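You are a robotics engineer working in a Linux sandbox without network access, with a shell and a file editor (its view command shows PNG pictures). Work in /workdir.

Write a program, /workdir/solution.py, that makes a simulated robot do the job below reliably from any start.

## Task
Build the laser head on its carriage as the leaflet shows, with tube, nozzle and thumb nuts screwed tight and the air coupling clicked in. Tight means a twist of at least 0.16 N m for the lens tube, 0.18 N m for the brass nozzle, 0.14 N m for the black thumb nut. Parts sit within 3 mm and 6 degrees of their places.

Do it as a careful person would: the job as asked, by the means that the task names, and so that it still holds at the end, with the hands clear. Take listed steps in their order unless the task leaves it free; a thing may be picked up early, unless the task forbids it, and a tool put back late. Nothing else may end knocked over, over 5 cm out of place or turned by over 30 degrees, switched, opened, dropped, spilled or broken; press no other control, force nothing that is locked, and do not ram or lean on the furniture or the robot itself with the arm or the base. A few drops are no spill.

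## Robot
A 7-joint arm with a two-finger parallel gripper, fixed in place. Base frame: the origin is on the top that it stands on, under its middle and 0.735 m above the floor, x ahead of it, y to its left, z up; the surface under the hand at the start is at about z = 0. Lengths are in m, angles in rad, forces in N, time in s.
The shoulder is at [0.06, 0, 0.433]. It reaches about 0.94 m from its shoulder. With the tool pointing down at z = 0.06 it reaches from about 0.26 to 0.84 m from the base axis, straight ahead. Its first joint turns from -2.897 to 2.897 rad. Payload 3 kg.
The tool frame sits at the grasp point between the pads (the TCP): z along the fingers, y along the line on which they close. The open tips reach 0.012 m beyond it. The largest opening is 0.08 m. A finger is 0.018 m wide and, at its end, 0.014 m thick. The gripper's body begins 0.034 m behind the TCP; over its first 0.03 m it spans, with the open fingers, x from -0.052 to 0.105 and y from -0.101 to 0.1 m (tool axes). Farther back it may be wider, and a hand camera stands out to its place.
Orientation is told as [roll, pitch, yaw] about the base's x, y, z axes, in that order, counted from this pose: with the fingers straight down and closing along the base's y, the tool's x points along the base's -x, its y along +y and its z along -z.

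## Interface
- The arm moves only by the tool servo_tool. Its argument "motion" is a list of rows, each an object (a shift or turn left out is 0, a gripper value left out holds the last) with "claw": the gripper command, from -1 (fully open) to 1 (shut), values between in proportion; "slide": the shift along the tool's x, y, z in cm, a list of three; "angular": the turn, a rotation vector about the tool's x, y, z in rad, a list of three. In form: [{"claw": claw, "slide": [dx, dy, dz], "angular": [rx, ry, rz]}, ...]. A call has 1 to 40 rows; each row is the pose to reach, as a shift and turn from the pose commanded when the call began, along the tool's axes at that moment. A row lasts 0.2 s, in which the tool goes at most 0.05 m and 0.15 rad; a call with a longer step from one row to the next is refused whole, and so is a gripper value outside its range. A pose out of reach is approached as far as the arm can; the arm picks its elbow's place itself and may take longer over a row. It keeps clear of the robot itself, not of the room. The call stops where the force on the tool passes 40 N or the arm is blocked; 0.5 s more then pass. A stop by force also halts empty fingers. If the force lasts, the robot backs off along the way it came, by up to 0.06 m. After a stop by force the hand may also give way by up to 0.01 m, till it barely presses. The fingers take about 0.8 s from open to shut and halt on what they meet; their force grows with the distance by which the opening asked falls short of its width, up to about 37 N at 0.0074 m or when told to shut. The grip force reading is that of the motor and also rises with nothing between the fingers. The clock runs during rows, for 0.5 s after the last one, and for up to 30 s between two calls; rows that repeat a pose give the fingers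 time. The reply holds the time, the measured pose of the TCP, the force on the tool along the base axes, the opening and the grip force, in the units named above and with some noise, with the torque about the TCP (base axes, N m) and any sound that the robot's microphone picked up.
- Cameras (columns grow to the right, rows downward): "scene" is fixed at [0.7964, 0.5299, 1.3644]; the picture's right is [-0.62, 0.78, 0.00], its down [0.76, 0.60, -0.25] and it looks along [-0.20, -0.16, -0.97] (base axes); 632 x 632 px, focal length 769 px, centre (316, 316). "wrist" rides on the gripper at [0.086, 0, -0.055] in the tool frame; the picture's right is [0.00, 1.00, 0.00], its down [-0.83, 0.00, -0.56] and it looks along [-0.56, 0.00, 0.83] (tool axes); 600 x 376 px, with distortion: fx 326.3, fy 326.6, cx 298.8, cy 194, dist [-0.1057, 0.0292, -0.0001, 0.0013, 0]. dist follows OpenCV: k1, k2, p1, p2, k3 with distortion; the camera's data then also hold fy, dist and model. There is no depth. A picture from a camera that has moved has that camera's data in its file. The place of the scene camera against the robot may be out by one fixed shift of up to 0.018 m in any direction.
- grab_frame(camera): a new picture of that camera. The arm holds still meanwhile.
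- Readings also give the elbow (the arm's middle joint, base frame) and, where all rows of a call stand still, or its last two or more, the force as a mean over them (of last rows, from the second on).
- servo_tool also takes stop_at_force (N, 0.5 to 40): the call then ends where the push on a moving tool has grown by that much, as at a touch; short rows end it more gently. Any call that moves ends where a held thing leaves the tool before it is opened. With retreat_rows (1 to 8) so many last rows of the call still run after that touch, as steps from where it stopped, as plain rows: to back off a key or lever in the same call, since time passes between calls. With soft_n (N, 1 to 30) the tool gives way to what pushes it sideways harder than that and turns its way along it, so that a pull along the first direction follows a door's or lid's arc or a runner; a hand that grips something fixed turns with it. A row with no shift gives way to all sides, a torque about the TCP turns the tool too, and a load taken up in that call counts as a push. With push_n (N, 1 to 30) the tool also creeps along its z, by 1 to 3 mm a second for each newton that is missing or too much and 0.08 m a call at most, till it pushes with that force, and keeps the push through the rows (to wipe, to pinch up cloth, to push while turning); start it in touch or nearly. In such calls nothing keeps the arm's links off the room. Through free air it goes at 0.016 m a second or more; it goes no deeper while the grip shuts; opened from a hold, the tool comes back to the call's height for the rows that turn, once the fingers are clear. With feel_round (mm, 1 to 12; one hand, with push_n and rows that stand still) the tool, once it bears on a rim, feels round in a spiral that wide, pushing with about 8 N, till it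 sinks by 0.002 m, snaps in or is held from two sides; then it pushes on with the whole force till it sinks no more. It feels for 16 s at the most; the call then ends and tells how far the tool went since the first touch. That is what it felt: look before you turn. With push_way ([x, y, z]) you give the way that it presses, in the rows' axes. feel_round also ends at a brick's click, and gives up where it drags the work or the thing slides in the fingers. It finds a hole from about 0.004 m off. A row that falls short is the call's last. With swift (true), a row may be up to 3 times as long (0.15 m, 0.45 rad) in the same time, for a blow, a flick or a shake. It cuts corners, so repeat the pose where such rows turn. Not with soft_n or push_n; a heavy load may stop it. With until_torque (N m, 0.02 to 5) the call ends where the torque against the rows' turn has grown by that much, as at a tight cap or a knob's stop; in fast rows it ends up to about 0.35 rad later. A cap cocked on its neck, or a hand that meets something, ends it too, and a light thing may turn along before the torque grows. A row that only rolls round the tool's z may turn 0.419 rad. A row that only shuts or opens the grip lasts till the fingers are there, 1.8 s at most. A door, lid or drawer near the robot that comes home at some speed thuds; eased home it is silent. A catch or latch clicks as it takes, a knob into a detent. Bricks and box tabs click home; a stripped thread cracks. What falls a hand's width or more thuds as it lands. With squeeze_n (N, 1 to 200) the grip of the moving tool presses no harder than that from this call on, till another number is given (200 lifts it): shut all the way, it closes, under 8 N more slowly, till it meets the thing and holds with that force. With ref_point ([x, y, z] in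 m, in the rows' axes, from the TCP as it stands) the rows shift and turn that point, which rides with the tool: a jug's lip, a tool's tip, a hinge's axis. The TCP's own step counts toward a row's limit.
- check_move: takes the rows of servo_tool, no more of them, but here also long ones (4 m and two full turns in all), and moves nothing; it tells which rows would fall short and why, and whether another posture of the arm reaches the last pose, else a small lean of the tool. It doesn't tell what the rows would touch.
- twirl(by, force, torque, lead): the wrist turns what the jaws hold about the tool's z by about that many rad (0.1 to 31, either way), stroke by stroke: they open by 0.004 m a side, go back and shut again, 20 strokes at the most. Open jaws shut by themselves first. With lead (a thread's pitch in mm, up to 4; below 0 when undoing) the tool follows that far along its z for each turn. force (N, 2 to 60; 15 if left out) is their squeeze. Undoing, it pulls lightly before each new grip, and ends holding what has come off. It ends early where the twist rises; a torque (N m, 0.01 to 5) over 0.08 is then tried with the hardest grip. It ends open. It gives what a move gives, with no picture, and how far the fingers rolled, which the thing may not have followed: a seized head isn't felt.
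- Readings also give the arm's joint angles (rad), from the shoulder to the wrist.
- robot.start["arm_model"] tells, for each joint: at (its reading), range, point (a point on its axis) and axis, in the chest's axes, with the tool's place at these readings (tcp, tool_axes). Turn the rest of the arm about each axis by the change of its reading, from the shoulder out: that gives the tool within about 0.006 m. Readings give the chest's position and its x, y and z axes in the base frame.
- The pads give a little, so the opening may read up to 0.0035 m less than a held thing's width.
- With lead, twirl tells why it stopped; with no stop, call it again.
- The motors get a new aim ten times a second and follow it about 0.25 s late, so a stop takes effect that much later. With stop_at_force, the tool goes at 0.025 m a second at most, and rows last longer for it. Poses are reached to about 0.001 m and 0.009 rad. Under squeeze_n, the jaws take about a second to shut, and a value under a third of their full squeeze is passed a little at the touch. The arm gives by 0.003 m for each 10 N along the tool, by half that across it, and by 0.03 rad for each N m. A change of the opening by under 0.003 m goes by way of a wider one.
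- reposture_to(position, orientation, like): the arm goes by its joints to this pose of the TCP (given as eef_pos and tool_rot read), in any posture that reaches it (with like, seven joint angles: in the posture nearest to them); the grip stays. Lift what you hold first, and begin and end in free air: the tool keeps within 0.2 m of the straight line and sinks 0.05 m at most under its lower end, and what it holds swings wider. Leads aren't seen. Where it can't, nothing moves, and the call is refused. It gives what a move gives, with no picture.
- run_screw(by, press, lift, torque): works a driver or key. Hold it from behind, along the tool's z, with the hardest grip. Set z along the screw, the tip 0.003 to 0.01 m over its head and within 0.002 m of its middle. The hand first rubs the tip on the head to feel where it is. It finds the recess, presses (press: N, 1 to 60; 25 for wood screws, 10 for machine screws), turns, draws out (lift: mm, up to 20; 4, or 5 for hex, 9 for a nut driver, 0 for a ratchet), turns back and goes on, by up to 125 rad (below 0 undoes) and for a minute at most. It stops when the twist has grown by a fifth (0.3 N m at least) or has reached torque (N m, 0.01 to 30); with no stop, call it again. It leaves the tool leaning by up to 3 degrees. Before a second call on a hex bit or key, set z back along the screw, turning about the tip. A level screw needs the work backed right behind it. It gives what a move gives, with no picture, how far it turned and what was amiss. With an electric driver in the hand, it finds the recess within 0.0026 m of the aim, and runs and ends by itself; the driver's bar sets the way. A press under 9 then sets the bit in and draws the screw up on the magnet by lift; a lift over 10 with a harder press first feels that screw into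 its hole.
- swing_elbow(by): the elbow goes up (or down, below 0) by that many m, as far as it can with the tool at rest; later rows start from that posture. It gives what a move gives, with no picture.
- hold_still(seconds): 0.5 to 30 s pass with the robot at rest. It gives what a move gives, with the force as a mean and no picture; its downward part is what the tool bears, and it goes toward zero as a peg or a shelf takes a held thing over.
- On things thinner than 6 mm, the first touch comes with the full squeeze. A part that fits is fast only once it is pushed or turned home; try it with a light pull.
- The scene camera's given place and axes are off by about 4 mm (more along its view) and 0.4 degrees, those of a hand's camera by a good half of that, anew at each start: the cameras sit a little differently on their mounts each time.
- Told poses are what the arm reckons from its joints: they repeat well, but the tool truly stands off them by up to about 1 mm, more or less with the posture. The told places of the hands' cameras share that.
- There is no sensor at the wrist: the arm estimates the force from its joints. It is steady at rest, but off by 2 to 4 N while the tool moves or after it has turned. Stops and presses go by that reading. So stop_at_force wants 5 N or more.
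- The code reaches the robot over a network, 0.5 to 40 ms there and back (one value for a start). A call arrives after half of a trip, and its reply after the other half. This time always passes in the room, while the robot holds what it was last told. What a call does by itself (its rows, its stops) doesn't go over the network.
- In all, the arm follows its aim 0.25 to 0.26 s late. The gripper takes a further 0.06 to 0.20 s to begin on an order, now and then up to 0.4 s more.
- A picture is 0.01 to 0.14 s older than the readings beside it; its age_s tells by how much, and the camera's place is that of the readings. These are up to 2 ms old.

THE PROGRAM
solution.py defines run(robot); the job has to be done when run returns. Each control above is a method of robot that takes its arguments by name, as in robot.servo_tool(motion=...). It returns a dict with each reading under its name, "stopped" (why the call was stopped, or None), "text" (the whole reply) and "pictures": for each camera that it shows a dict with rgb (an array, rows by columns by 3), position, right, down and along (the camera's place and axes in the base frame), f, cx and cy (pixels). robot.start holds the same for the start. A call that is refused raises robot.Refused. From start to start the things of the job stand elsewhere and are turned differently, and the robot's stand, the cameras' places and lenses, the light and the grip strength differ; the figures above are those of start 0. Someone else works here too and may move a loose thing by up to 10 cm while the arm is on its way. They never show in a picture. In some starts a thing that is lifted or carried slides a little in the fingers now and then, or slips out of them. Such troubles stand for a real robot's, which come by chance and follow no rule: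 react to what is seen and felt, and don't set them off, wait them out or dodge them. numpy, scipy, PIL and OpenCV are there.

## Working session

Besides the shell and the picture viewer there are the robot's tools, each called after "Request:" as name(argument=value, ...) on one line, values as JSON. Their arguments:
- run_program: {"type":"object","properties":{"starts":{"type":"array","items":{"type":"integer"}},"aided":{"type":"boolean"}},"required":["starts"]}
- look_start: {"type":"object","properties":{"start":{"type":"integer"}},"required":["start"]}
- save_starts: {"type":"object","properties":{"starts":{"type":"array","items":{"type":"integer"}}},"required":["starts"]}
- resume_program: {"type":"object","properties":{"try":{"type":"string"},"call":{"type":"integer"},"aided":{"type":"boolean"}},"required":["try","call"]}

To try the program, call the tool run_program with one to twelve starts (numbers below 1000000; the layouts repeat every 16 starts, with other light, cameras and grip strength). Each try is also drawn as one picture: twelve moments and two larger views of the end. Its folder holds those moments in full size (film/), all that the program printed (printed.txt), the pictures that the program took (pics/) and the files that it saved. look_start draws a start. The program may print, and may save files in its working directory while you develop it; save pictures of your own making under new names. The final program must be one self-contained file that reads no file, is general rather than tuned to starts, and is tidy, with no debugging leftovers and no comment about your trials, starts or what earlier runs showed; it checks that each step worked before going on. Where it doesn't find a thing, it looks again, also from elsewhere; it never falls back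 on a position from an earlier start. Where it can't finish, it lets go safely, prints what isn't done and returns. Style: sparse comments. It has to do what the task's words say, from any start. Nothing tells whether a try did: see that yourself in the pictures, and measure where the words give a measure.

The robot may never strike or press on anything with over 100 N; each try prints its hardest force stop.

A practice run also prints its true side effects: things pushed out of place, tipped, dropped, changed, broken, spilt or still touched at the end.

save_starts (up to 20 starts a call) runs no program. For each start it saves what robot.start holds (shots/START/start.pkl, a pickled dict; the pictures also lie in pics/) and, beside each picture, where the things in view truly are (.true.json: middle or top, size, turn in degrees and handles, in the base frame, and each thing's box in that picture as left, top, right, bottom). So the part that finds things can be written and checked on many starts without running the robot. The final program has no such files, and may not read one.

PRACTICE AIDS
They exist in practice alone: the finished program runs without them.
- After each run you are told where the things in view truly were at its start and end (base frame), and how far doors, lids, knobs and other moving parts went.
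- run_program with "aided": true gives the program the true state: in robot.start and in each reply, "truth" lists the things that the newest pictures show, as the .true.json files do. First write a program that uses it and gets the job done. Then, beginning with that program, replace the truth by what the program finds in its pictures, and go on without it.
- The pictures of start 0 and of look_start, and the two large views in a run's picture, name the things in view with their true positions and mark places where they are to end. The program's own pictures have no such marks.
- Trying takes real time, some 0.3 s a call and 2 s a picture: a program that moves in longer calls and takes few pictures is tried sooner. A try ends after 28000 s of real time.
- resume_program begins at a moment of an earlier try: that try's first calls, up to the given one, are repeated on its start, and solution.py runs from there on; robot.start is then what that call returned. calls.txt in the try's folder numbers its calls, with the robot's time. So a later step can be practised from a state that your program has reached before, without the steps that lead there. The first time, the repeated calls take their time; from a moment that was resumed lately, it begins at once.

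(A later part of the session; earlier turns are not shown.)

```bash
cd /workdir && cat src/80_hand.py
```

```text
# ---------------------------------------------------------------- picking up and putting down

# For each kind: the TCP's height over the foot of an upright part, and the stretch of it that the pads can hold.
GRIPS = {"spacer": (13.7, 0, 10), "wheel": (13.7, 3, 8.5), "nut": (14.5, 4, 13), "pointer": (32, 0, 34),
         "coupling": (27, 10.5, 24), "slide": (33, 0, 36), "tube": (30, 4, 28), "lens": (19, 0, 15),
         "ring": (13.7, 0, 8.5), "nozzle": (14.5, 0, 15)}
SQUEEZE, STAND_OFF = 30, 0.055
# The tool's tilts at picking up and at putting down that tip a part over by about a quarter turn.
TIPPINGS = [(0.9, -0.62), (0.85, -0.54), (0.78, -0.46)]
# `then` is the tilt at which to put the part down if it cannot go to its place as it is, `rest` how it rests then.
Grip = namedtuple("Grip", "pose width opening then rest")


class Dropped(Trouble):
    """The part is no longer in the fingers."""


def headroom(tilt):
    """How high the TCP has to be for the hand to clear a level surface."""
    return max(hang(FINGER, tilt) + 0.0015, hang(HAND_BODY, tilt) + 0.004)


def hang(points, tilt):
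    """How far under the TCP these points of the tool's frame reach."""
    return -(points @ Pose(np.zeros(3), 0, tilt).axes[2]).min()


def width_across(part, way):
    if part.kind == "slide":
        return 0.012 if abs(part.axes[:, 0] @ way) > 0.7 else 0.030
    return 2 * part.shape.radius


def hull_points(part):
    if part.kind == "slide":
        points = box_points((-0.006, -0.015, 0), (0.006, 0.015, part.shape.height), 0.008)
    else:
        points = np.vstack([circle((0, 0, z * MM), r * MM, 12)[0]
                            for z0, z1, r0, r1, _ in part.shape.bands for z, r in ((z0, r0), (z1, r1))])
    return part.foot + points @ part.axes.T


def resting(part, rest):
    """The part as it comes to rest on the bench when it is let go."""
    axis = part.axes[:, 2]
    level = {"upright": UP, "inverted": -UP, "lying": unit(axis * (1, 1, 0))}[rest]
    axes = turn(unit(np.cross(axis, level)) * np.arccos(np.clip(axis @ level, -1, 1))) @ part.axes
    part = Part(part.kind, part.middle, axes, rest)
    part.middle = part.middle - hull_points(part)[:, 2].min() * UP
    return part


def pad_place(part, yaw, tilt, then):
    """Where the pads hold much of the part and the hand clears the bench, now and at the later tilt; or None."""
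    hull, axes = hull_points(part), Pose(part.middle, yaw, tilt).axes
    line = part.foot + np.outer(np.arange(*GRIPS[part.kind][1:], 0.5) * MM, part.axes[:, 2])
    lowest, needed, best = at_height(part.middle, hull[:, 2].min() + headroom(tilt)), headroom(then), (0, None)
    for along, rise in np.mgrid[-0.02:0.0201:0.001, 0:0.0161:0.002].reshape(2, -1).T:
        tcp = lowest + along * heading(yaw) + rise * UP
        x, _, z = ((line - tcp) @ axes).T
        held = 0.5 * MM * np.sum((np.abs(x) < 0.0085) & (z < TIP - 0.0005) & (z > -0.006))
        fall = max(0, needed - hang((hull - tcp) @ axes, then))
        if held > 0.0045 and fall < 0.005:
            best = max(best, (min(held, 0.014) - fall - 0.02 * abs(along) + 0.002, (along, tcp[2])), key=lambda b: b[0])
    return best[1]


def grip_choices(part):
    """Sets of gripping poses, each with its `then` and `rest`: first those that bring the part nearer to upright."""
    def poses(tilt, then):
        if part.rest == "lying":
            yaws = bearing(part.axes[:, 2]) + np.array([0, np.pi] if tilt == then else [0.0])
        elif part.kind == "slide":
            yaws = bearing(part.axes[:, 0]) + np.arange(4) * np.pi / 2
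        else:
            yaws = np.radians(np.arange(0, 360, 12))
        if part.rest == "upright":
            return [Pose(part.foot + max(GRIPS[part.kind][0] * MM, headroom(tilt)) * UP, yaw, tilt) for yaw in yaws]
        places = [pad_place(part, yaw, tilt, then) for yaw in yaws[:4]]
        return [Pose(at_height(part.middle, place[1]) + place[0] * heading(yaw), yaw, tilt)
                for yaw, place in zip(yaws, cycle(places)) if place]

    if part.rest != "upright":
        for tilts in TIPPINGS:
            for tilt, then in (tilts, tilts[::-1]) if part.rest == "inverted" else (tilts,):
                if found := poses(tilt, then):
                    yield found, then, "upright" if part.rest == "lying" else "lying"
            if part.rest == "lying" and found:
                break
    for tilt in (0.0, 0.2, -0.2, 0.35, -0.35, 0.5, -0.5, 0.62, -0.62, 0.72, 0.82):
        if found := poses(tilt, tilt):
            yield found, tilt, part.rest


class Hand(Cell):
    """Handles the parts. `held` is the one in the fingers, in the tool's frame."""

    def __init__(self, robot):
        super().__init__(robot)
        self.held, self.held_opening, self.failed = None, 0.0, []

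    def locate(self, kind):
        """The part of this kind that is surest on the map; the bench is searched if there is none."""
        def known():
            parts = [part for part in self.parts if part.kind == kind]
            return max(parts, key=lambda part: min(part.votes, 0.6) - 0.2 * apart(part.middle, near), default=None)

        near = self.arm.tcp * (1, 1, 0)
        for distance in (0.22, 0.3, 0.16):
            views = self.sweep(near, distance, [])
            while not known() and (view := next(views, None)):
                self.note(view)
            if known():
                return known()
            self.fallen = True
        raise Trouble(f"no {kind} was found")

    def best_grip(self, part, poses, then, rest):
        """Of the poses, the one that is in reach, clear of other things, and shows the part on the way in."""
        arm, best = self.arm, (-np.inf, None)
        ready = [pose.back(STAND_OFF) for pose in poses]
        good = self.reachable(poses) & self.reachable(ready) & (self.room(ready, 0.05, part, NO_LOAD) > 0.004)
        seen = self.in_sight(carried(ready, CAMERA_AT[None])[:, 0], part.middle, part)
        for pose, in_view in zip(compress(poses, good), seen[good]):
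            width = width_across(part, pose.axes[:, 1])
            for play in (0.012, 0.006):
                way_in = [pose.back(d) for d in (0, 0.012, 0.025, 0.04)]
                room = self.room(way_in, width + play, part, NO_LOAD).min()
                merit = 200 * min(room, 0.008) + 60 * play + 2 * in_view - 8 * width
                merit -= 0.3 * abs(arm.kin.twist(pose) - arm.kin.twist(arm.pose))
                merit -= sum(apart(pose.p, other.p) < 0.01 and abs(wrap(pose.yaw - other.yaw)) < 0.6
                             for other in self.failed)
                if room > 0.0012 and merit > best[0]:
                    best = (merit, Grip(pose, width, width + play, then, rest))
        return best[1]

    def choose_grip(self, part):
        for choice in grip_choices(part):
            if grip := self.best_grip(part, *choice):
                return grip
        raise Trouble(f"the {part.kind} cannot be gripped where it is")

    def pick(self, kind):
        """Closes the fingers on a part of this kind, after a last look at it from near; returns the grip."""
        arm = self.arm
        for _ in range(10):
            part = self.locate(kind)
            grip = self.choose_grip(part)
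            self.travel(grip.pose.back(STAND_OFF), grip.opening)
            seen = [other for other in self.note(arm.look()) if other.kind == kind and other.trust > 0.65
                    and other.rest == part.rest and apart(other.middle, part.middle) < 0.012]
            if not seen:
                self.failed.append(grip.pose)
                part.votes -= 0.3
                continue
            part, planned = seen[0], grip
            grip = self.choose_grip(part)
            if abs(wrap(grip.pose.yaw - planned.pose.yaw)) + abs(grip.pose.tilt - planned.pose.tilt) > 0.3:
                continue
            if grip.opening != planned.opening:
                arm.jaws(grip.opening)
            if arm.move(grip.pose.back(0.04), 0.01) and self.close_on(part, grip.pose, grip.width):
                return grip
            self.failed.append(grip.pose)
            arm.jaws(grip.opening)
            arm.move(grip.pose.back(STAND_OFF))
        raise Trouble(f"the {kind} could not be picked up")

    def close_on(self, part, pose, width):
        """Goes in to the pose and grips; True if the fingers are then on something of that width."""
        arm = self.arm
        if arm.feel(pose, 8, 0.005):
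            return False
        arm.jaws(0, squeeze_n=SQUEEZE)
        if not -0.006 < arm.opening - width < 0.0015:
            return False
        self.take(part)
        return True

    def take(self, part):
        """Notes how the part sits in the fingers, which have squared it to the pads."""
        arm, axes = self.arm, self.arm.axes.T @ part.axes
        lengthwise, closing = unit(axes[:, 2] * (1, 0, 1)), np.array([0, 1.0, 0])
        across = max((closing, -closing, np.cross(closing, lengthwise), np.cross(lengthwise, closing)),
                     key=lambda way: way @ axes[:, 0])
        middle = (part.middle - arm.tcp) @ arm.axes * (1, 0, 1)
        self.hold(Part(part.kind, middle, np.c_[across, np.cross(lengthwise, across), lengthwise], part.rest))
        self.held_opening = arm.opening
        self.forget(part)

    def hold(self, part):
        self.held, self.load = part, hull_points(part) if part else NO_LOAD

    def held_at(self, pose):
        return Part(self.held.kind, pose.p + pose.axes @ self.held.middle, pose.axes @ self.held.axes, self.held.rest)

    def held_now(self):
        return self.held_at(Frame(self.arm.tcp, self.arm.axes))

    def check_fingers(self):
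        arm = self.arm
        if arm.opening < self.held_opening - 0.005 or arm.state["grasp_force"] < 3:
            kind, self.fallen = self.held.kind, True
            self.hold(None)
            raise Dropped(f"the {kind} left the fingers")

    def carry(self, goal):
        try:
            self.travel(goal)
        finally:
            self.check_fingers()

    @property
    def upright_tilt(self):
        """The tool's tilt at which the held part stands upright."""
        axis = self.held.axes[:, 2]
        tilt = float(np.arctan2(axis[0], -axis[2]))
        return tilt if abs(tilt) > 0.03 else 0.0

    def holding_at(self, foot, yaw):
        """The tool's pose that has the held part upright with its foot at that place."""
        pose = Pose(foot, yaw, self.upright_tilt)
        return pose.shifted(-pose.axes @ self.held.foot)

    def measure_hold(self):
        """How far the part lies along the pads from where it is thought to be, and how well it shows."""
        view, part, axes = self.arm.look(), self.held_now(), self.arm.axes
        before = part.middle
        part.fit([view], [(*0.002 * axes[:, 0], 0, 0, 0), (*0.0005 * axes[:, 1], 0, 0, 0)], (6, 4, 3, 2, 2))
        return (part.middle - before) @ axes, part.share

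    def free_place(self, tilt, rest):
        """A near pose for putting the held part on bare bench, where it can then be gripped in the best way."""
        arm, height = self.arm, max(hang(self.load, tilt), headroom(tilt))
        x, y = np.meshgrid(np.arange(-0.45, 0.46, 0.03), np.arange(-0.39, 0.1, 0.03))
        spots = self.ground.origin + np.c_[x.ravel(), y.ravel(), 0 * x.ravel()] @ self.ground.frame.T
        reach = np.linalg.norm((spots - arm.kin.shoulder)[:, :2], axis=1)
        bare = self.bench.at(spots[:, None] + circle((0, 0, 0), 0.05, 8)[0]).min(1) > 0.6
        clear = gap(spots[:, None] + 0.01 * UP, self.solids())
        good = bare & (reach > 0.34) & (reach < 0.72) & (clear > 0.04)
        cost = np.linalg.norm(spots - arm.tcp, axis=1) - 4 * np.minimum(clear, 0.08)
        opening = self.held_opening + 0.016
        for spot in spots[good][np.argsort(cost[good])][:25]:
            poses = [Pose(spot + height * UP, arm.pose.yaw + by, tilt) for by in np.radians(np.arange(0, 360, 20))]
            poses.sort(key=lambda pose: abs(arm.kin.twist(pose) - arm.kin.twist(arm.pose)))
            above = [pose.shifted(OVER_PARTS * UP) for pose in poses]
            behind = [pose.back(STAND_OFF) for pose in poses]
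            fits = self.reachable(poses, 0.12) & self.reachable(above, 0.12) & self.reachable(behind, 0.12)
            fits &= self.room(poses, opening) > min(0.02, height + 0.0035 - headroom(tilt))
            fits &= self.room(behind, opening) > 0.015
            for pose in list(compress(poses, fits))[::2]:
                part = resting(self.held_at(pose), rest)
                if self.best_grip(part, *next(grip_choices(part))):
                    return pose
        raise Trouble("there is no free place on the bench")

    def put_down(self, tilt, rest):
        """Sets the held part on the bench with the tool at that tilt, and draws back."""
        arm, goal = self.arm, self.free_place(tilt, rest)
        self.carry(goal.shifted(0.015 * UP))
        arm.feel(goal.at(at_height(goal.p, max(goal.p[2] - 0.002, headroom(tilt)))))
        part = resting(self.held_now(), rest)
        part.votes, part.grain, self.fallen = 0.5, 0.002, True
        self.let_go(0.014)
        arm.move(arm.pose.back(STAND_OFF))
        self.sightings.append(part)

    def let_go(self, play):
        self.arm.jaws(self.held_opening + play)
        self.hold(None)

    def fetch(self, kind):
        """Ends holding a part of this kind upright, from straight above."""
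        for _ in range(8):
            grip = self.pick(kind)
            if self.upright_tilt == 0:
                return
            self.put_down(grip.then, grip.rest)
        raise Trouble(f"the {kind} could not be gripped from above")
```

```bash
cd /workdir && cat src/90_job.py dev/main.py dev/dbg.py
```

```text
# ---------------------------------------------------------------- the job

# Heights of the part's foot: `entry` where it meets its place, `start` where a push or a turn has to take over,
# `seat` where it ends. `torque` is the twist for a thread; at the opening `span` the fingertips meet the part's top.
Step = namedtuple("Step", "name kind xy entry start seat torque span")
SIDES = (("left", STUDS[0]), ("right", STUDS[1]))
STEPS = [Step(f"{side} spacer", "spacer", xy, 0.066, 0.034, 0.034, 0, 0.0115) for side, xy in SIDES]
STEPS += [Step(f"{side} wheel", "wheel", xy, 0.066, 0.044, 0.044, 0, 0.014) for side, xy in SIDES]
STEPS += [Step(f"{side} thumb nut", "nut", xy, 0.066, 0.062, 0.0555, 0.22, 0.014) for side, xy in SIDES]
STEPS += [Step("air coupling", "coupling", AIR_HOLE, 0.060, 0.055, 0.050, 0, 0.002),
          Step("pointer", "pointer", POINTER_HOLE, 0.060, 0.042, 0.042, 0, 0.002),
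          Step("mirror slide", "slide", SLOT, 0.060, 0.042, 0.042, 0, 0.002),
          Step("lens tube", "tube", BOSS, 0.068, 0.064, 0.060, 0.24, 0.012),
          Step("lens", "lens", BOSS, 0.096, 0.090, 0.090, 0, 0.004),
          Step("seal ring", "ring", BOSS, 0.105, 0.096, 0.096, 0, 0.02),
          Step("nozzle", "nozzle", BOSS, 0.105, 0.0935, 0.0895, 0.26, 0.001)]
PITCH = 1.0


class Job(Hand):
    def part_at(self, step, foot):
        return Part(step.kind, self.ground.spot(step.xy, foot + SHAPES[step.kind].height / 2), self.ground.frame)

    def roomiest(self, poses, opening):
        arm = self.arm
        turning = np.array([abs(arm.kin.twist(pose) - arm.kin.twist(arm.pose)) for pose in poses])
        room = np.minimum(self.room(poses, opening, load=NO_LOAD), 0.008)
        return poses[np.argmax(200 * room - 0.3 * turning - 10 * ~self.reachable(poses, 0.15))]

    def insert(self, step):
        """Lowers the held part into its place as far as it goes without a push or a turn."""
        arm, ground = self.arm, self.ground
        yaws = ground.yaw + np.radians(np.arange(0, 360, 10))
        if step.kind == "slide":
            yaws = [ground.yaw - bearing(TOOL_DOWN @ self.held.axes[:, 0])]
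        poses = [self.holding_at(ground.spot(step.xy, step.start), yaw) for yaw in yaws]
        yaw = self.roomiest(poses, self.held_opening + 0.008).yaw

        def at(z):
            return self.holding_at(ground.spot(step.xy, z), yaw)

        self.carry(at(step.entry + 0.016))
        shift, share = self.measure_hold()
        if share > 0.35 and np.abs(shift).max() < 0.002:
            self.hold(Part(step.kind, self.held.middle + shift, self.held.axes))
        arm.feel(at(step.entry + 0.005), 5, 0.004) or arm.feel(at(step.start - 0.003))
        for _ in range(3):
            self.check_fingers()
            before = self.held_now().foot[2]
            if before < step.start + 0.0013:
                return
            captive = "held from two sides" in arm.press(6, 4, feel_round=4)
            if self.held_now().foot[2] > before - 0.0015:
                break
        self.check_fingers()
        if not captive:
            arm.move(arm.pose.shifted((step.entry + 0.016 - step.start) * UP), 0.01)
            raise Trouble(f"the {step.name} did not go in")

    def screw(self, step):
        """Turns the part down its thread; True if it came tight."""
        arm, left = self.arm, 2 * np.pi * ((step.start - step.seat) / MM / PITCH + 4)
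        self.hold(None)
        for _ in range(6):
            reply = arm.call("twirl", by=31, force=15, torque=step.torque, lead=PITCH)
            arm.resync()
            left -= reply["fingers rolled"]
            if "rose to the torque" in reply["text"]:
                return True
            if left < 0 or "hold nothing" in reply["text"]:
                break
        return False

    def click(self):
        """Pushes the coupling home; True if it then stands a light pull."""
        arm = self.arm
        for force in (15, 22):
            arm.press(force, 10)
            home = arm.pose
            if arm.feel(home.shifted(0.008 * UP), 6, 0.001) and arm.tcp[2] < home.p[2] + 0.004:
                return True
        return False

    def fasten(self, step):
        """Makes the inserted part fast if it has to be, and lets go; True if that worked."""
        if step.torque:
            return self.screw(step)
        fast = step.kind != "coupling" or self.click()
        self.let_go(0.008)
        return fast

    def feel_foot(self, step):
        """The height of the foot of what stands in the place, by a light touch on its top; None if nothing does."""
        arm, height = self.arm, SHAPES[step.kind].height + TIP

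        def at(z):
            return arm.pose.at(self.ground.spot(step.xy, z + height))

        arm.move(arm.pose.at(at_height(arm.tcp, max(at(step.entry + 0.004).p[2], arm.tcp[2]))), 0.015)
        arm.jaws(step.span)
        arm.move(at(step.entry + 0.004), 0.005)
        touched = arm.feel(at(step.seat + 0.005), 5, 0.004) or arm.feel(at(step.seat - 0.004))
        foot = arm.tcp[2] - height
        arm.move(at(step.entry + 0.008), 0.015)
        return foot if touched else None

    def take_back(self, step, foot):
        """Takes a part that does not sit right out of its place again."""
        arm, part = self.arm, self.part_at(step, foot)
        pose = self.roomiest(next(grip_choices(part))[0], 2 * part.shape.radius + 0.008)
        width = width_across(part, pose.axes[:, 1])
        above = pose.shifted((step.entry - foot + part.shape.height + 0.004) * UP)
        self.travel(above, width + 0.008)
        if not self.close_on(part, pose, width):
            arm.jaws(width + 0.008)
            arm.move(above, 0.01)
            raise Trouble(f"the {step.name} could not be taken back")
        for _ in range(3):
            if not arm.feel(arm.pose.at(above.p), 8):
                return self.check_fingers()
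            if step.torque:
                arm.call("twirl", by=-31, force=20, lead=-PITCH)
                arm.resync()
                arm.jaws(0, squeeze_n=SQUEEZE)
        self.let_go(0.008)
        raise Trouble(f"the {step.name} is stuck")

    def install(self, step):
        """Fits one part, and tries again from wherever a failure has left it."""
        place, self.fallen, self.failed = self.ground.spot(step.xy, 0), False, []
        placed, fast, trouble = False, step.start == step.seat, None
        for _ in range(9):
            try:
                if placed:
                    foot = self.feel_foot(step)
                    if foot is not None and fast and abs(foot - step.seat) < 0.002:
                        return self.ground.fitted.append(self.part_at(step, step.seat))
                    trouble, self.fallen = Trouble(f"the {step.name} does not sit right"), True
                    if foot is not None:
                        self.take_back(step, foot)
                    placed = False
                if self.held:
                    self.put_down(np.clip(self.upright_tilt, -0.62, 0.9), "upright")
                self.fetch(step.kind)
                self.insert(step)
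                placed, fast = True, self.fasten(step)
            except Dropped as dropped:
                placed, trouble = apart(self.arm.tcp, place) < 0.015, dropped
            except Trouble as other:
                trouble = other
        raise trouble

    def withdraw(self):
        """Leaves the hand empty and well above the work."""
        arm = self.arm
        if self.held:
            try:
                self.put_down(np.clip(self.upright_tilt, -0.62, 0.9), "upright")
            except Trouble:
                pass
        arm.feel(arm.pose.at(at_height(arm.tcp, max(arm.tcp[2], 0.24))), 10, 0.005)


def run(robot):
    job, left = Job(robot), list(STEPS)
    try:
        job.survey([step.kind for step in STEPS])
        while left:
            job.install(left[0])
            left.pop(0)
    except Trouble as trouble:
        print(f"Stopped: {trouble}. Not fitted: {', '.join(step.name for step in left)}.")
    job.withdraw()

def truth_of(robot,kind=None):
    N={'steel spacer':'spacer','white guide wheel':'wheel','black thumb nut':'nut','red dot pointer':'pointer','air coupling':'coupling','blue mirror slide':'slide','lens tube':'tube','mounted lens':'lens','red seal ring':'ring','brass nozzle':'nozzle'}
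    return [(N[t['name']],t['centre'],t['tilt'],t['yaw']) for t in (robot.truth or []) if t['name'] in N and kind in (None,N[t['name']])]
def _wrap(cls,name,before=None,after=None):
    f=getattr(cls,name)
    def g(self,*a,**k):
        if before: before(self,*a,**k)
        try: r=f(self,*a,**k)
        except Trouble as e:
            log('  !',name,type(e).__name__,e); raise
        if after: after(self,r,*a,**k)
        return r
    setattr(cls,name,g)
def _ps(ps): return ' '.join('%s%s(%.3f %.3f t%.2f v%.2f)'%(p.kind,'' if p.rest=='upright' else '/'+p.rest,p.middle[0],p.middle[1],p.trust,p.votes) for p in ps)
def _inst(s,step): s.robot.tag=step.name; log('STEP',step.name,'call',s.robot.n)
def _save(s):
    _pk.dump(dict(fix=s.arm.fix,scene_fix=np.zeros(6),origin=s.ground.origin,frame=s.ground.frame,ground=_pk_ground(s.ground),green=s.bench.green,start={k:v for k,v in s.robot.start.items() if k not in('pictures','truth')}),open('cal.pkl','wb'))
def _pk_ground(g): return (g.origin,g.yaw)
def _surv(s,r,*a): log('MAP',s.ground.origin,np.degrees(s.ground.yaw),s.arm.fix,s.ground.leaflet_known,_ps(s.parts)); _save(s)
_wrap(Job,'install',_inst)
_wrap(Cell,'survey',None,_surv)
_wrap(Cell,'note',None,lambda s,r,*a:log('  saw',_ps(r)))
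_wrap(Cell,'travel')
_wrap(Hand,'choose_grip',None,lambda s,r,p:log('  grip',p.kind,r.pose.p,p.rest,'tw %.0f tilt %.2f open %.3f then %.2f %s'%(np.degrees(s.arm.kin.twist(r.pose)),r.pose.tilt,r.opening,r.then,r.rest)))
_wrap(Hand,'take',None,lambda s,r,p:log('TOOK',p.kind,p.middle,s.held.middle*1000,'open',s.held_opening,truth_of(s.robot,p.kind)))
def _rel(s,step):
    return ((s.held_now().foot-s.ground.spot(step.xy,0))@s.arm.axes*1000).round(1) if s.held else None
def _true_hold(s):
    p=s.held_now(); c=[t for t in truth_of(s.robot,p.kind) if np.linalg.norm(np.array(t[1])-p.middle)<0.03]
    return [(((np.array(t[1])-p.middle)@s.arm.axes*1000).round(1),t[2]) for t in c]
_wrap(Hand,'measure_hold',None,lambda s,r:(log('HOLD',s.held.kind,(r[0]*1000).round(1),round(r[1],2),'true',_true_hold(s)),_pk.dump((s.held.kind,s.held.middle,s.held.axes),open('h%04d.pkl'%s.robot.n,'wb'))))
_wrap(Job,'insert',None,lambda s,r,step:log('IN',step.name,_rel(s,step),step.start))
_wrap(Job,'fasten',None,lambda s,r,step:log('FAST',step.name,r))
_wrap(Job,'feel_foot',None,lambda s,r,step:log('FOOT',step.name,None if r is None else round((r-step.seat)*1000,1)))
_wrap(Job,'take_back',lambda s,step,f:log('TAKEBACK',step.name,f))
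_wrap(Hand,'put_down',lambda s,t,r:log('PUT',s.held.kind,t,r))
_wrap(Hand,'check_fingers'); _wrap(Hand,'pick'); _wrap(Hand,'free_place')
_run=run
def run(robot):
    t=Tap(robot)
    try: _run(t)
    finally: log('END cpu',_tm.process_time())

import pickle as _pk, time as _tm
_log=open("log.txt","w")
def log(*a): _log.write(" ".join(str(x) for x in a)+"\n"); _log.flush()
np.set_printoptions(precision=4,suppress=True,linewidth=200)
class Tap:
    """Records pictures and calls."""
    def __init__(s,r):
        s.r=r; s.start=r.start; s.Refused=r.Refused; s.n=0; s.last=r.start; s.tag=''; s.truth=r.start.get('truth')
    def __getattr__(s,name):
        f=getattr(s.r,name)
        def g(**kw):
            try: r=f(**kw)
            except s.Refused as e: log('  REFUSED',name,kw,e); raise
            s.n+=1
            if r.get('truth') is not None: s.truth=r['truth']
            if name=='grab_frame':
                pic=r['pictures'][kw['camera']]
                _pk.dump(dict(pic=pic,cam=kw['camera'],truth=r.get('truth'),tag=s.tag,state={k:v for k,v in s.last.items() if k not in('pictures','truth')}),open(f'g{s.n:04d}.pkl','wb'))
                log(f'  #{s.n} picture',kw['camera'],s.tag)
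            elif name!='check_move':
                s.last=r; l=r
                extra=[x[:400] for x in l['text'].split('\n') if not x.startswith(('time','eef_pos','tool_rot','force','ft_torque','opening','grasp_force','joint','elbow','chest','mean'))]
                log(f'  #{s.n}',name[:5],len(kw.get('motion',[])),{k:v for k,v in kw.items() if k not in('motion','position','orientation','like')} or '',l['time'],l['eef_pos'],l['tool_rot'],'F',l['force'],'o',l['opening'],l['grasp_force'],'q',np.round(l['joint angles'],1)[1:].tolist(),extra or '')
            else: log(f'  #{s.n} check',r['text'][:200])
            return r
        return g
```

```bash
cd /workdir && cat src/20_view.py src/40_parts.py src/45_find.py
```

```text
# ---------------------------------------------------------------- pictures

class View:
    """A picture with its camera; `fix` is the shift and turn that correct the camera's told place."""

    def __init__(self, picture, fix=None, hand=None):
        self.rgb = picture["rgb"]
        self.size = np.array(self.rgb.shape[1::-1])
        self.focal = np.array([picture["f"], picture.get("fy", picture["f"])])
        self.centre = np.array([picture["cx"], picture["cy"]])
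        self.dist = np.array(picture.get("dist", np.zeros(5)), float)
        self.told_eye = np.array(picture["position"], float)
        u, _, vt = np.linalg.svd(np.array([picture["right"], picture["down"], picture["along"]], float))
        self.told_axes = u @ vt
        self.hand = hand
        self.light = cv2.GaussianBlur((self.rgb.astype(np.float32) / 255) ** 2.2, (0, 0), 0.6)
        self.correct(np.zeros(6) if fix is None else fix)
        self.clear = np.ones(self.rgb.shape[:2], np.uint8)
        if hand is not None:
            self.mask_fingers()

    def correct(self, fix):
        self.eye = self.told_eye + fix[:3] @ self.told_axes
        self.axes = turn(fix[3:6]) @ self.told_axes

    def mask_fingers(self):
        tcp, axes, opening = self.hand
        sections = [(0.0135, 0.0105, 0.0155), (-0.011, 0.0105, 0.0165), (-0.034, 0.012, 0.029)]
        for side in (-1, 1):
            rings = [[[x, side * (opening / 2 + y), z] for x in (-wide, wide) for y in (-0.002, thick)]
                     for z, wide, thick in sections]
            for a, b in zip(rings, rings[1:]):
                hull = cv2.convexHull(self.project(tcp + np.array(a + b) @ axes.T).astype(np.int32))
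                cv2.fillConvexPoly(self.clear, hull, 0)

    def project(self, points):
        c = (np.asarray(points, float) - self.eye) @ self.axes.T
        depth = np.maximum(c[..., 2], 1e-3)
        x, y = np.clip(c[..., 0] / depth, -3, 3), np.clip(c[..., 1] / depth, -3, 3)
        k1, k2, p1, p2, k3 = self.dist
        r2 = x * x + y * y
        gain = 1 + r2 * (k1 + r2 * (k2 + r2 * k3))
        u = x * gain + 2 * p1 * x * y + p2 * (r2 + 2 * x * x)
        v = y * gain + 2 * p2 * x * y + p1 * (r2 + 2 * y * y)
        return np.stack([u, v], -1) * self.focal + self.centre

    def rays(self, pixels):
        flat = ((np.asarray(pixels, float) - self.centre) / self.focal).reshape(-1, 1, 2)
        ideal = cv2.undistortPoints(flat, np.eye(3), self.dist).reshape(-1, 2)
        return unit(np.c_[ideal, np.ones(len(ideal))] @ self.axes)

    def on_level(self, pixels, z):
        d = self.rays(pixels)
        return self.eye + d * ((z - self.eye[2]) / np.minimum(d[:, 2], -1e-3))[:, None]

    def shows(self, pixels, border=3):
        inside = ((pixels >= border) & (pixels < self.size - border)).all(-1)
        u, v = np.moveaxis(np.clip(pixels, 0, self.size - 1).astype(int), -1, 0)
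        return inside & (self.clear[v, u] > 0)

    def pixel_size(self, point):
        return (point - self.eye) @ self.axes[2] / self.focal[0]


def sample(image, pixels, border=cv2.BORDER_REPLICATE):
    pixels = pixels.astype(np.float32)
    return cv2.remap(image, pixels[..., 0], pixels[..., 1], cv2.INTER_LINEAR, borderMode=border)


def edge_profiles(view, points, tangents, reach):
    """Contrast across projected model edges, from -reach to reach pixels."""
    pixels = view.project(points)
    way = unit(view.project(points + 1e-4 * tangents) - pixels)
    normal = np.c_[-way[:, 1], way[:, 0]]
    steps = np.arange(-reach - 1.0, reach + 1.01, 0.5)
    line = pixels[:, None] + steps[None, :, None] * normal[:, None]
    values = sum(sample(view.light, line + k * way[:, None]) for k in (-1, 0, 1)) / 3
    rise = np.linalg.norm(values[:, 2:] - values[:, :-2], axis=-1)
    return pixels, normal, steps[1:-1], rise, rise / (np.linalg.norm(values[:, 1:-1], axis=-1) + 0.04)


def match_edges(view, points, tangents, reach):
    """For each model point the picture's edge beside it, and how clear that is."""
    pixels, normal, steps, rise, contrast = edge_profiles(view, points, tangents, reach)
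    peaks = (rise[:, 1:-1] >= rise[:, :-2]) & (rise[:, 1:-1] > rise[:, 2:])
    merit = peaks * np.sqrt(contrast[:, 1:-1]) * np.exp(-0.5 * (steps[1:-1] / (0.7 * reach)) ** 2)
    rows, best = np.arange(len(points)), merit.argmax(1) + 1
    a, b, c = (rise[rows, best + k] for k in (-1, 0, 1))
    offset = steps[best] + 0.25 * np.clip((a - c) / np.minimum(a - 2 * b + c, -1e-9), -1, 1)
    weight = np.clip((contrast[rows, best] - 0.025) / 0.09, 0, 1) * (merit.max(1) > 0) * view.shows(pixels)
    return pixels + offset[:, None] * normal, normal, weight


def fit_edges(views, outline, place, start, spread, reaches):
    """Moves a model till its edges lie on those of the views.

    outline(x, view) gives visible edge points and tangents in the model's frame, place(x, view) that frame.
    Returns the parameters and, for each view, the share of the edges that were found.
    """
    start, spread = np.asarray(start, float), np.asarray(spread, float)
    x, shares = start.copy(), [0.0] * len(views)
    for reach in reaches:
        matches = []
        for k, view in enumerate(views):
            origin, axes = place(x, view)
            points, tangents = outline(x, view)
            seen = view.shows(view.project(origin + points @ axes.T))
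            if seen.sum() >= 6:
                found = match_edges(view, origin + points[seen] @ axes.T, tangents[seen] @ axes.T, reach)
                matches.append((k, points[seen]) + found)
        if not matches:
            break

        def misses(y):
            out = []
            for k, points, target, normal, _ in matches:
                origin, axes = place(y, views[k])
                out.append(((views[k].project(origin + points @ axes.T) - target) * normal).sum(1))
            return out

        miss = np.concatenate(misses(x))
        slope = np.stack([np.concatenate(misses(x + d)) - miss for d in np.diag(spread) * 1e-3], 1) * 1e3
        clarity = np.concatenate([m[4] for m in matches])
        step = np.zeros(len(x))
        for scale in (0.6, 0.4, 0.3, 0.3):
            weight = clarity / (1 + ((miss + slope @ step) / max(0.45, scale * reach)) ** 2) ** 2
            normal_matrix = slope.T @ (slope * weight[:, None]) + np.eye(len(x))
            step = -np.linalg.solve(normal_matrix, slope.T @ (weight * miss) + (x - start) / spread)
        x = x + step * spread
        for match, left in zip(matches, misses(x)):
            shares[match[0]] = float(np.mean(match[4] * (np.abs(left) < 0.9)))
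    for view in views:
        place(x, view)
    return x, shares


def level_map(view, image, low, shape, step, z):
    """The image as seen from above on the level z (rows run along y), and where it is known."""
    x, y = np.meshgrid(low[0] + step * np.arange(shape[0]), low[1] + step * np.arange(shape[1]))
    points = np.stack([x, y, np.full_like(x, z)], -1)
    pixels = view.project(points)
    return sample(image, pixels), view.shows(pixels, 1) & ((points - view.eye) @ view.axes[2] > 0.03)


def tints(light):
    """Log ratios red/green and blue/green, and log brightness."""
    logs = np.log(light + 0.003)
    return np.stack([logs[..., 0] - logs[..., 1], logs[..., 2] - logs[..., 1], logs[..., 1]], -1)


# ---------------------------------------------------------------- the parts

RED, BLUE, BRASS, WHITE, BLACK, STEEL = range(1, 7)


class Shape:
    """A part's body, standing on its foot; sizes are given in mm."""
    radius = height = 0.0
    symmetric = False

    def material(self, points):
        raise NotImplementedError

    def trace(self, starts, ways, first, last):
        """The first material on each ray, or 0."""
        found = self.material(starts[..., None, :] + np.arange(first, last, 0.7 * MM)[:, None] * ways[..., None, :])
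        return np.take_along_axis(found, (found > 0).argmax(-1)[..., None], -1)[..., 0]

    def visible(self, points, tangents, eye):
        free = self.trace(points, unit(eye - points), 1.6 * MM, np.hypot(2 * self.radius, self.height)) == 0
        return points[free], tangents[free]


class Turned(Shape):
    """Bands (z0, z1, r0, r1, material) round an axis, later ones over earlier ones, and the edges (z, r) that show."""
    CELL = 0.25

    def __init__(self, bands, edges, symmetric=False):
        self.radius = max(max(band[2:4]) for band in bands) * MM
        self.height = max(band[1] for band in bands) * MM
        self.bands = [band for band in bands if band[4] and band[1] - band[0] > 2]
        self.edges, self.symmetric = edges, symmetric
        z, r = np.mgrid[-0.5:self.height / MM / self.CELL + 1, 0.5:self.radius / MM / self.CELL + 1] * self.CELL
        self.table = np.zeros(z.shape, np.uint8)
        for z0, z1, r0, r1, material in bands:
            self.table[(z > z0) & (z < z1) & (r < r0 + (r1 - r0) * (z - z0) / (z1 - z0))] = material

    def material(self, points):
        rows = np.clip(points[..., 2] / (self.CELL * MM) + 1, 0, len(self.table) - 1).astype(int)
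        columns = np.minimum(np.hypot(points[..., 0], points[..., 1]) / (self.CELL * MM), self.table.shape[1] - 1)
        return self.table[rows, columns.astype(int)]

    def outline(self, eye):
        pieces = [circle((0, 0, z * MM), r * MM, int(12 + 3 * r)) for z, r in self.edges]
        for z0, z1, r0, r1, material in self.bands:
            cosine = (r0 + (r1 - r0) * (eye[2] / MM - z0) / (z1 - z0)) * MM / max(np.hypot(*eye[:2]), 1e-6)
            if abs(cosine) < 0.97:
                for side in (-1, 1):
                    out = heading(bearing(eye) + side * np.arccos(cosine))
                    pieces.append(along_edges([(r0 * out + z0 * UP) * MM, (r1 * out + z1 * UP) * MM], 0.002, False))
        return self.visible(*(np.vstack(z) for z in zip(*pieces)), eye)


class Slide(Shape):
    """The mirror slide; its arrow points along x."""
    radius, height = 16 * MM, 36 * MM
    CORNERS = np.array([[6, -15, 0], [6, 15, 0], [0, 15, 0], [-6, 9, 0], [-6, -15, 0]]) * MM
    ARROW = np.array([[4.7, -2, 36], [-3.3, 4, 36], [-3.3, -8, 36]]) * MM

    def material(self, points):
        x, y, z = np.moveaxis(points / MM, -1, 0)
        inside = (np.abs(x) < 6) & (np.abs(y) < 15) & (y - x < 15) & (z > 0) & (z < 36)
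        arrow = (z > 35) & (x > -3.3) & (np.abs(y + 2) < 0.75 * (4.7 - x))
        mirror = (x > 5) & (np.hypot(y, z - 12) < 8)
        return inside * np.where(arrow, WHITE, np.where(mirror, BRASS, BLUE))

    def outline(self, eye):
        top = self.CORNERS + self.height * UP
        pieces = [along_edges(corners, 0.002) for corners in (self.CORNERS, top, self.ARROW)]
        pieces += [along_edges(ends, 0.003, False) for ends in zip(self.CORNERS, top)]
        return self.visible(*(np.vstack(z) for z in zip(*pieces)), eye)


SHAPES = {
    "spacer": Turned([(0, 10, 8, 8, STEEL), (0.8, 9.2, 5, 5, BLACK), (0, 10, 4.4, 4.4, 0)],
                     [(0.6, 7.95), (9.8, 7.9), (0.4, 4.4), (9.6, 4.4)], True),
    "wheel": Turned([(0, 3.2, 12.5, 15, WHITE), (3.2, 8.3, 15, 15, WHITE), (8.3, 11.5, 15, 12.5, WHITE),
                     (0, 11.5, 7.7, 7.7, STEEL), (0.8, 10.7, 5, 5, BLACK), (0, 11.5, 4.4, 4.4, 0)],
                    [(3.2, 14.9), (8.3, 14.9), (0, 7.7), (11.5, 7.7), (0.2, 4.8), (11.3, 4.8)], True),
    "nut": Turned([(0, 4, 7, 7, BLACK), (3.8, 13, 12, 12, BLACK), (0, 13, 3.7, 3.7, 0)], [(3.8, 11.8), (13, 11.85)]),
    "pointer": Turned([(0, 34, 6, 6, BRASS), (33, 34, 4, 4, RED)], [(0.9, 5.9), (33.9, 6), (34, 4)]),
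    "coupling": Turned([(0, 10.5, 4, 4, STEEL), (10.5, 21, 7.5, 7.5, STEEL), (21, 29, 7, 7, BLUE), (26, 29, 3, 3, 0)],
                       [(0.8, 3.9), (10.8, 7.4), (21, 7.2), (28.8, 6.9), (29, 3)]),
    "slide": Slide(),
    "tube": Turned([(0, 8, 14.6, 14.6, BLACK), (8, 28, 15, 15, BLACK), (28, 36, 13.8, 13.8, STEEL),
                    (27, 35.2, 11.5, 11.5, BLACK), (0, 36, 8.5, 8.5, 0), (24, 36, 10.5, 10.5, 0)],
                   [(0.3, 14.8), (34.8, 13.7), (36, 10.3)]),
    "lens": Turned([(0, 5.3, 10, 10, BRASS), (5.3, 15, 8.1, 8.1, BRASS), (12, 15, 7, 7, 0)],
                   [(0, 10), (5.3, 10), (14.6, 8)]),
    "ring": Turned([(0, 8.5, 12.4, 12.4, RED), (0, 8.5, 9, 9, 0)],
                   [(0.4, 12.35), (8.3, 12.35), (0.4, 9.1), (8.1, 9.1)], True),
    "nozzle": Turned([(0, 15, 17.5, 17.5, BRASS), (15, 41, 17, 2.8, BRASS), (0, 14, 14, 14, 0)],
                     [(0, 17.5), (15, 17.6), (40.8, 2.9)]),
}


class Part:
    """A part at some place; `axes` are those of its shape, `middle` lies half way up it."""

    def __init__(self, kind, middle, axes, rest="upright"):
        self.kind, self.shape, self.middle, self.axes, self.rest = kind, SHAPES[kind], middle, axes, rest
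        self.likeness = self.share = self.votes = 0.0
        self.grain = 1.0

    @property
    def foot(self):
        return self.middle - self.axes[:, 2] * self.shape.height / 2

    def solid(self):
        if self.kind == "slide":
            return Box(self.foot, self.axes, (-0.006, -0.015, 0), (0.006, 0.015, self.shape.height))
        return Cylinder(self.foot, self.shape.radius, self.shape.height, self.axes[:, 2])

    def fit(self, views, freedoms, reaches, hidden=None):
        """Moves the part onto its edges; each freedom is a likely shift and turn about its middle."""
        middle, axes, freedoms = self.middle, self.axes, np.array(freedoms, float)

        def place(x, view):
            change = x @ freedoms
            self.middle, self.axes = middle + change[:3], turn(change[3:]) @ axes
            return self.foot, self.axes

        def outline(x, view):
            foot, frame = place(x, view)
            points, tangents = self.shape.outline((view.eye - foot) @ frame)
            shown = ~hidden(foot + points @ frame.T, view.eye) if hidden else slice(None)
            return points[shown], tangents[shown]

        _, shares = fit_edges(views, outline, place, np.zeros(len(freedoms)), np.ones(len(freedoms)), reaches)
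        self.share = float(np.mean([share * min(1, self.shown(view, hidden) / 0.8)
                                    for share, view in zip(shares, views)]))
        return self

    def outline(self, eye, scale=1.0):
        points = self.foot + self.shape.outline((eye - self.foot) @ self.axes)[0] @ self.axes.T
        return self.middle + scale * (points - self.middle)

    def shown(self, view, hidden=None):
        """How much of its outline the view can show."""
        points = self.outline(view.eye)
        return float(np.mean(view.shows(view.project(points)) & (~hidden(points, view.eye) if hidden else True)))

    @property
    def trust(self):
        return self.share + 0.5 * self.likeness - 100 * self.grain

    def settle(self, views, reaches, hidden=None):
        """Fits the part as it rests on a level surface."""
        freedoms = [(0.004, 0, 0, 0, 0, 0), (0, 0.004, 0, 0, 0, 0)]
        if self.kind == "slide" or self.rest == "lying":
            freedoms.append((0, 0, 0, 0, 0, 0.2))
        if self.kind != "slide" and self.rest == "lying":
            freedoms.append((0, 0, 0, *0.03 * unit(np.cross(UP, self.axes[:, 2]))))
        return self.fit(views, freedoms, reaches, hidden)


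def resting_poses(kind):
    """The ways in which a part can rest: a name, its axes, the height of its middle, and the yaws that differ."""
    shape, quarter = SHAPES[kind], np.pi / 2
    around = np.radians(np.arange(0, 360, 20))
    standing = around if kind == "slide" else [0.0]
    poses = [("upright", np.eye(3), shape.height / 2, standing)]
    if not shape.symmetric:
        poses.append(("inverted", turn((0, np.pi, 0)), shape.height / 2, standing))
    if kind == "slide":
        poses += [("lying", turn((0, s * quarter, 0)), 0.006, around) for s in (-1, 1)]
        poses += [("lying", turn((s * quarter, 0, 0)), 0.015, around) for s in (-1, 1)]
    else:
        poses.append(("lying", turn((0, quarter, 0)), shape.radius, around[:9] if shape.symmetric else around))
    return poses


# How much a pixel's look speaks for a material, against its being background.
#                     green shade  red  blue  brass white grey  dark  teal
SPEAKS_FOR = np.array([[0.5, 0.3, -0.5, -0.5, -0.5, -0.3, -0.2, -0.6, 0.1],
                       [-2.0, -2.0, 2.0, -2.0, -0.7, -1.0, -1.5, -1.0, -2.0],
                       [-2.0, -1.2, -2.0, 2.0, -2.0, -0.8, -0.8, -0.5, 0.2],
                       [-2.0, -1.0, -0.3, -2.0, 2.0, -0.5, -0.8, -0.8, -2.0],
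                       [-2.0, -2.0, -2.0, -2.0, -1.5, 1.6, 0.6, -2.0, -2.0],
                       [-2.0, -0.6, -2.0, -1.5, -1.2, -1.0, 0.2, 1.8, -1.0],
                       [-0.5, 0.3, -2.0, -1.5, -1.2, 0.8, 1.0, 0.3, -0.5]], np.float32)
CUES = [((2,), ("ring", "pointer")), ((3,), ("slide", "coupling")), ((4,), ("pointer", "lens", "nozzle", "slide")),
        ((5,), ("wheel", "spacer")), ((6, 7), ("nut", "tube", "spacer", "coupling", "wheel"))]


def ramp(value, low, high):
    return np.clip((value - low) / (high - low), 0, 1)


def looks(view):
    """Sorts the pixels, softly, into the looks of SPEAKS_FOR."""
    red, blue, light = np.moveaxis(tints(view.light) - bench_tint(view), -1, 0)
    bench = ((np.hypot(red, blue) < 0.3) & (view.clear > 0)).astype(np.float32)
    light = light - cv2.blur(light * bench, (91, 91)) / (cv2.blur(bench, (91, 91)) + 0.01)
    tests = {2: ramp(red + np.minimum(blue, 0), 0.9, 1.5), 3: ramp(blue, 0.75, 1.15) * ramp(-red, -0.5, 0),
             4: ramp(red - 2 * blue, 0.7, 1.5) * ramp(-blue, 0.05, 0.35), 8: ramp(blue - red, 0.6, 1.0),
             7: ramp(-light, 1.5, 2.5)}
    neutral = ramp(red + 0.5 * blue, 0.25, 0.55)
    tests.update({5: neutral * ramp(light, -0.1, 0.5), 6: neutral, 1: ramp(-light, 0.3, 0.9), 0: 1.0})
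    layers, left = np.zeros(red.shape + (9,), np.float32), view.clear.astype(np.float32)
    for index, test in tests.items():
        layers[..., index] = left * test
        left = left - layers[..., index]
    return layers


def sight_axes(slope):
    """Right, up and toward the eye, for an eye that lies along x at this elevation."""
    return np.array([[0, 1, 0], [-np.sin(slope), 0, np.cos(slope)], [np.cos(slope), 0, np.sin(slope)]])


@lru_cache(maxsize=30000)
def template(kind, pose, yaw, slope, distance, cell):
    """Masks of the part's materials, and of its surroundings, as the eye sees them."""
    shape, sight = SHAPES[kind], sight_axes(slope)
    axes, size = turn_z(yaw) @ resting_poses(kind)[pose][1], np.hypot(shape.radius, shape.height / 2)
    count = int((1.1 * size + 0.003) / cell) + 1
    steps = np.arange(-count, count + 1) * cell
    plane = steps[None, :, None] * sight[0] + steps[:, None, None] * sight[1]
    ways = unit(plane - distance * sight[2]) @ axes
    labels = shape.trace(plane @ axes + shape.height / 2 * UP, ways, -size, size)
    around = ndimage.binary_dilation(labels > 0, np.ones((3, 3)), max(1, round(0.003 / cell))) & (labels == 0)
    masks = [(0, around)] + [(m, labels == m) for m in np.unique(labels) if m]
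    return [(m, mask.astype(np.float32)) for m, mask in masks]


def cue_spots(view, layers):
    """Places where some material stands out, with the kinds of part that have it."""
    def grid(low, high, step):
        x, y = np.meshgrid(np.arange(low[0], high[0], step), np.arange(low[1], high[1], step))
        points = np.stack([x, y, np.full_like(x, 0.012)], -1)
        pixels = view.project(points)
        return points, pixels, view.shows(pixels) & (view.pixel_size(points) < 0.0021)

    points, _, known = grid((-0.3, -1.0), (1.1, 1.0), 0.02)
    if not known.any():
        return
    points, pixels, known = grid(points[known].min(0) - 0.03, points[known].max(0) + 0.03, 0.002)
    for indices, kinds in CUES:
        level = sample(cv2.GaussianBlur(layers[..., indices].sum(-1), (0, 0), 0.8), pixels) * known
        stands_out = np.maximum(*(cv2.GaussianBlur(level, (0, 0), s) - cv2.GaussianBlur(level, (0, 0), 3 * s)
                                  for s in (1.6, 4.0)))
        peaks = (stands_out > 0.13) & (stands_out >= cv2.dilate(stands_out, np.ones((9, 9)))) & known
        for point in points[peaks][np.argsort(-stands_out[peaks])]:
            yield point, kinds


def match_kind(view, support, spot, kind, ground, fallen):
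    """This kind of part round the spot: for each way of resting the best match, with its weight of evidence."""
    shape, to_eye = SHAPES[kind], view.eye - spot
    azimuth, distance = bearing(to_eye), np.linalg.norm(to_eye)
    slope = round(np.arcsin(to_eye[2] / distance) / 0.08) * 0.08
    sight = sight_axes(slope) @ turn_z(azimuth).T
    size = np.hypot(shape.radius, shape.height / 2)
    cell = round(max(size / 13, 0.7 * view.pixel_size(spot)) / 0.0002) * 0.0002
    steps = np.arange(-int((2 * size + 0.005) / cell), int((2 * size + 0.005) / cell) + 1) * cell
    plane = spot + steps[None, :, None] * sight[0] + steps[:, None, None] * sight[1]
    pixels = view.project(plane)
    shown = view.shows(pixels, 0) & ~ground.hidden(plane + 0.012 * sight[2], view.eye)
    windows = [sample(layer, pixels) * shown.astype(np.float32) for layer in support]
    best = {}
    for pose, (rest, axes, height, yaws) in enumerate(resting_poses(kind)):
        for yaw in yaws if fallen or rest != "lying" else ():
            masks = template(kind, pose, yaw, slope, 1.3 ** round(np.log(distance) / np.log(1.3)), cell)
            score = sum(cv2.matchTemplate(windows[m], mask, cv2.TM_CCORR) for m, mask in masks)
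            _, top, _, (u, v) = cv2.minMaxLoc(score)
            if top * cell ** 2 > best.get(rest, (0,))[0]:
                half = len(masks[0][1]) // 2
                middle = ground.land(view.eye, plane[v + half, u + half] - view.eye, height)
                part = Part(kind, middle, turn_z(azimuth + yaw) @ axes, rest)
                part.likeness = top / sum(mask.sum() * SPEAKS_FOR[m].max() for m, mask in masks)
                best[rest] = (top * cell ** 2, part)
    return [match for match in best.values() if match[0] > 0.75 * max(other[0] for other in best.values())]


def find_parts(view, ground, fallen=False, expected=()):
    """The parts that the view shows, each with how well its colours and edges agree."""
    layers = looks(view)
    support = [np.ascontiguousarray(layer) for layer in np.moveaxis(layers @ SPEAKS_FOR.T, -1, 0)]
    spots = [(part.middle, [part.kind]) for part in expected if view.shows(view.project(part.middle))]
    spots += [(ground.land(view.eye, spot - view.eye, 0.012), kinds) for spot, kinds in cue_spots(view, layers)]
    matches, tried = [], []
    for spot, kinds in spots:
        if not ground.may_hold(spot, fallen) or ground.hidden(spot + 0.004 * UP, view.eye):
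            continue
        for kind in kinds:
            if any(other == kind and apart(spot, place) < 0.6 * SHAPES[kind].radius for other, place in tried):
                continue
            tried.append((kind, spot))
            for weight, part in match_kind(view, support, spot, kind, ground, fallen):
                if part.likeness > 0.2 and ground.may_hold(part.middle, fallen):
                    part.grain = view.pixel_size(part.middle)
                    if part.settle([view], (4, 3, 2, 2) if part.grain < MM else (2, 2), ground.hidden).trust > 0.5:
                        matches.append((weight * part.share * (1.0 if part.rest == "upright" else 0.88), part))
    parts = []
    for _, part in sorted(matches, key=lambda match: -match[0]):
        if not any(overlap(part, other, view.eye) for other in parts):
            parts.append(part)
    return parts


def overlap(part, other, eye):
    """Whether the part, seen from the eye, is only a piece of the other."""
    line = part.middle + np.outer(np.arange(-0.04, 0.04, 0.002), unit(part.middle - eye))
    return other.solid().distance(line).min() < 0.001 or collide(part, other)


def collide(part, other):
    return other.solid().distance(part.middle) < 0.6 * min(part.shape.radius, part.shape.height / 2)
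```

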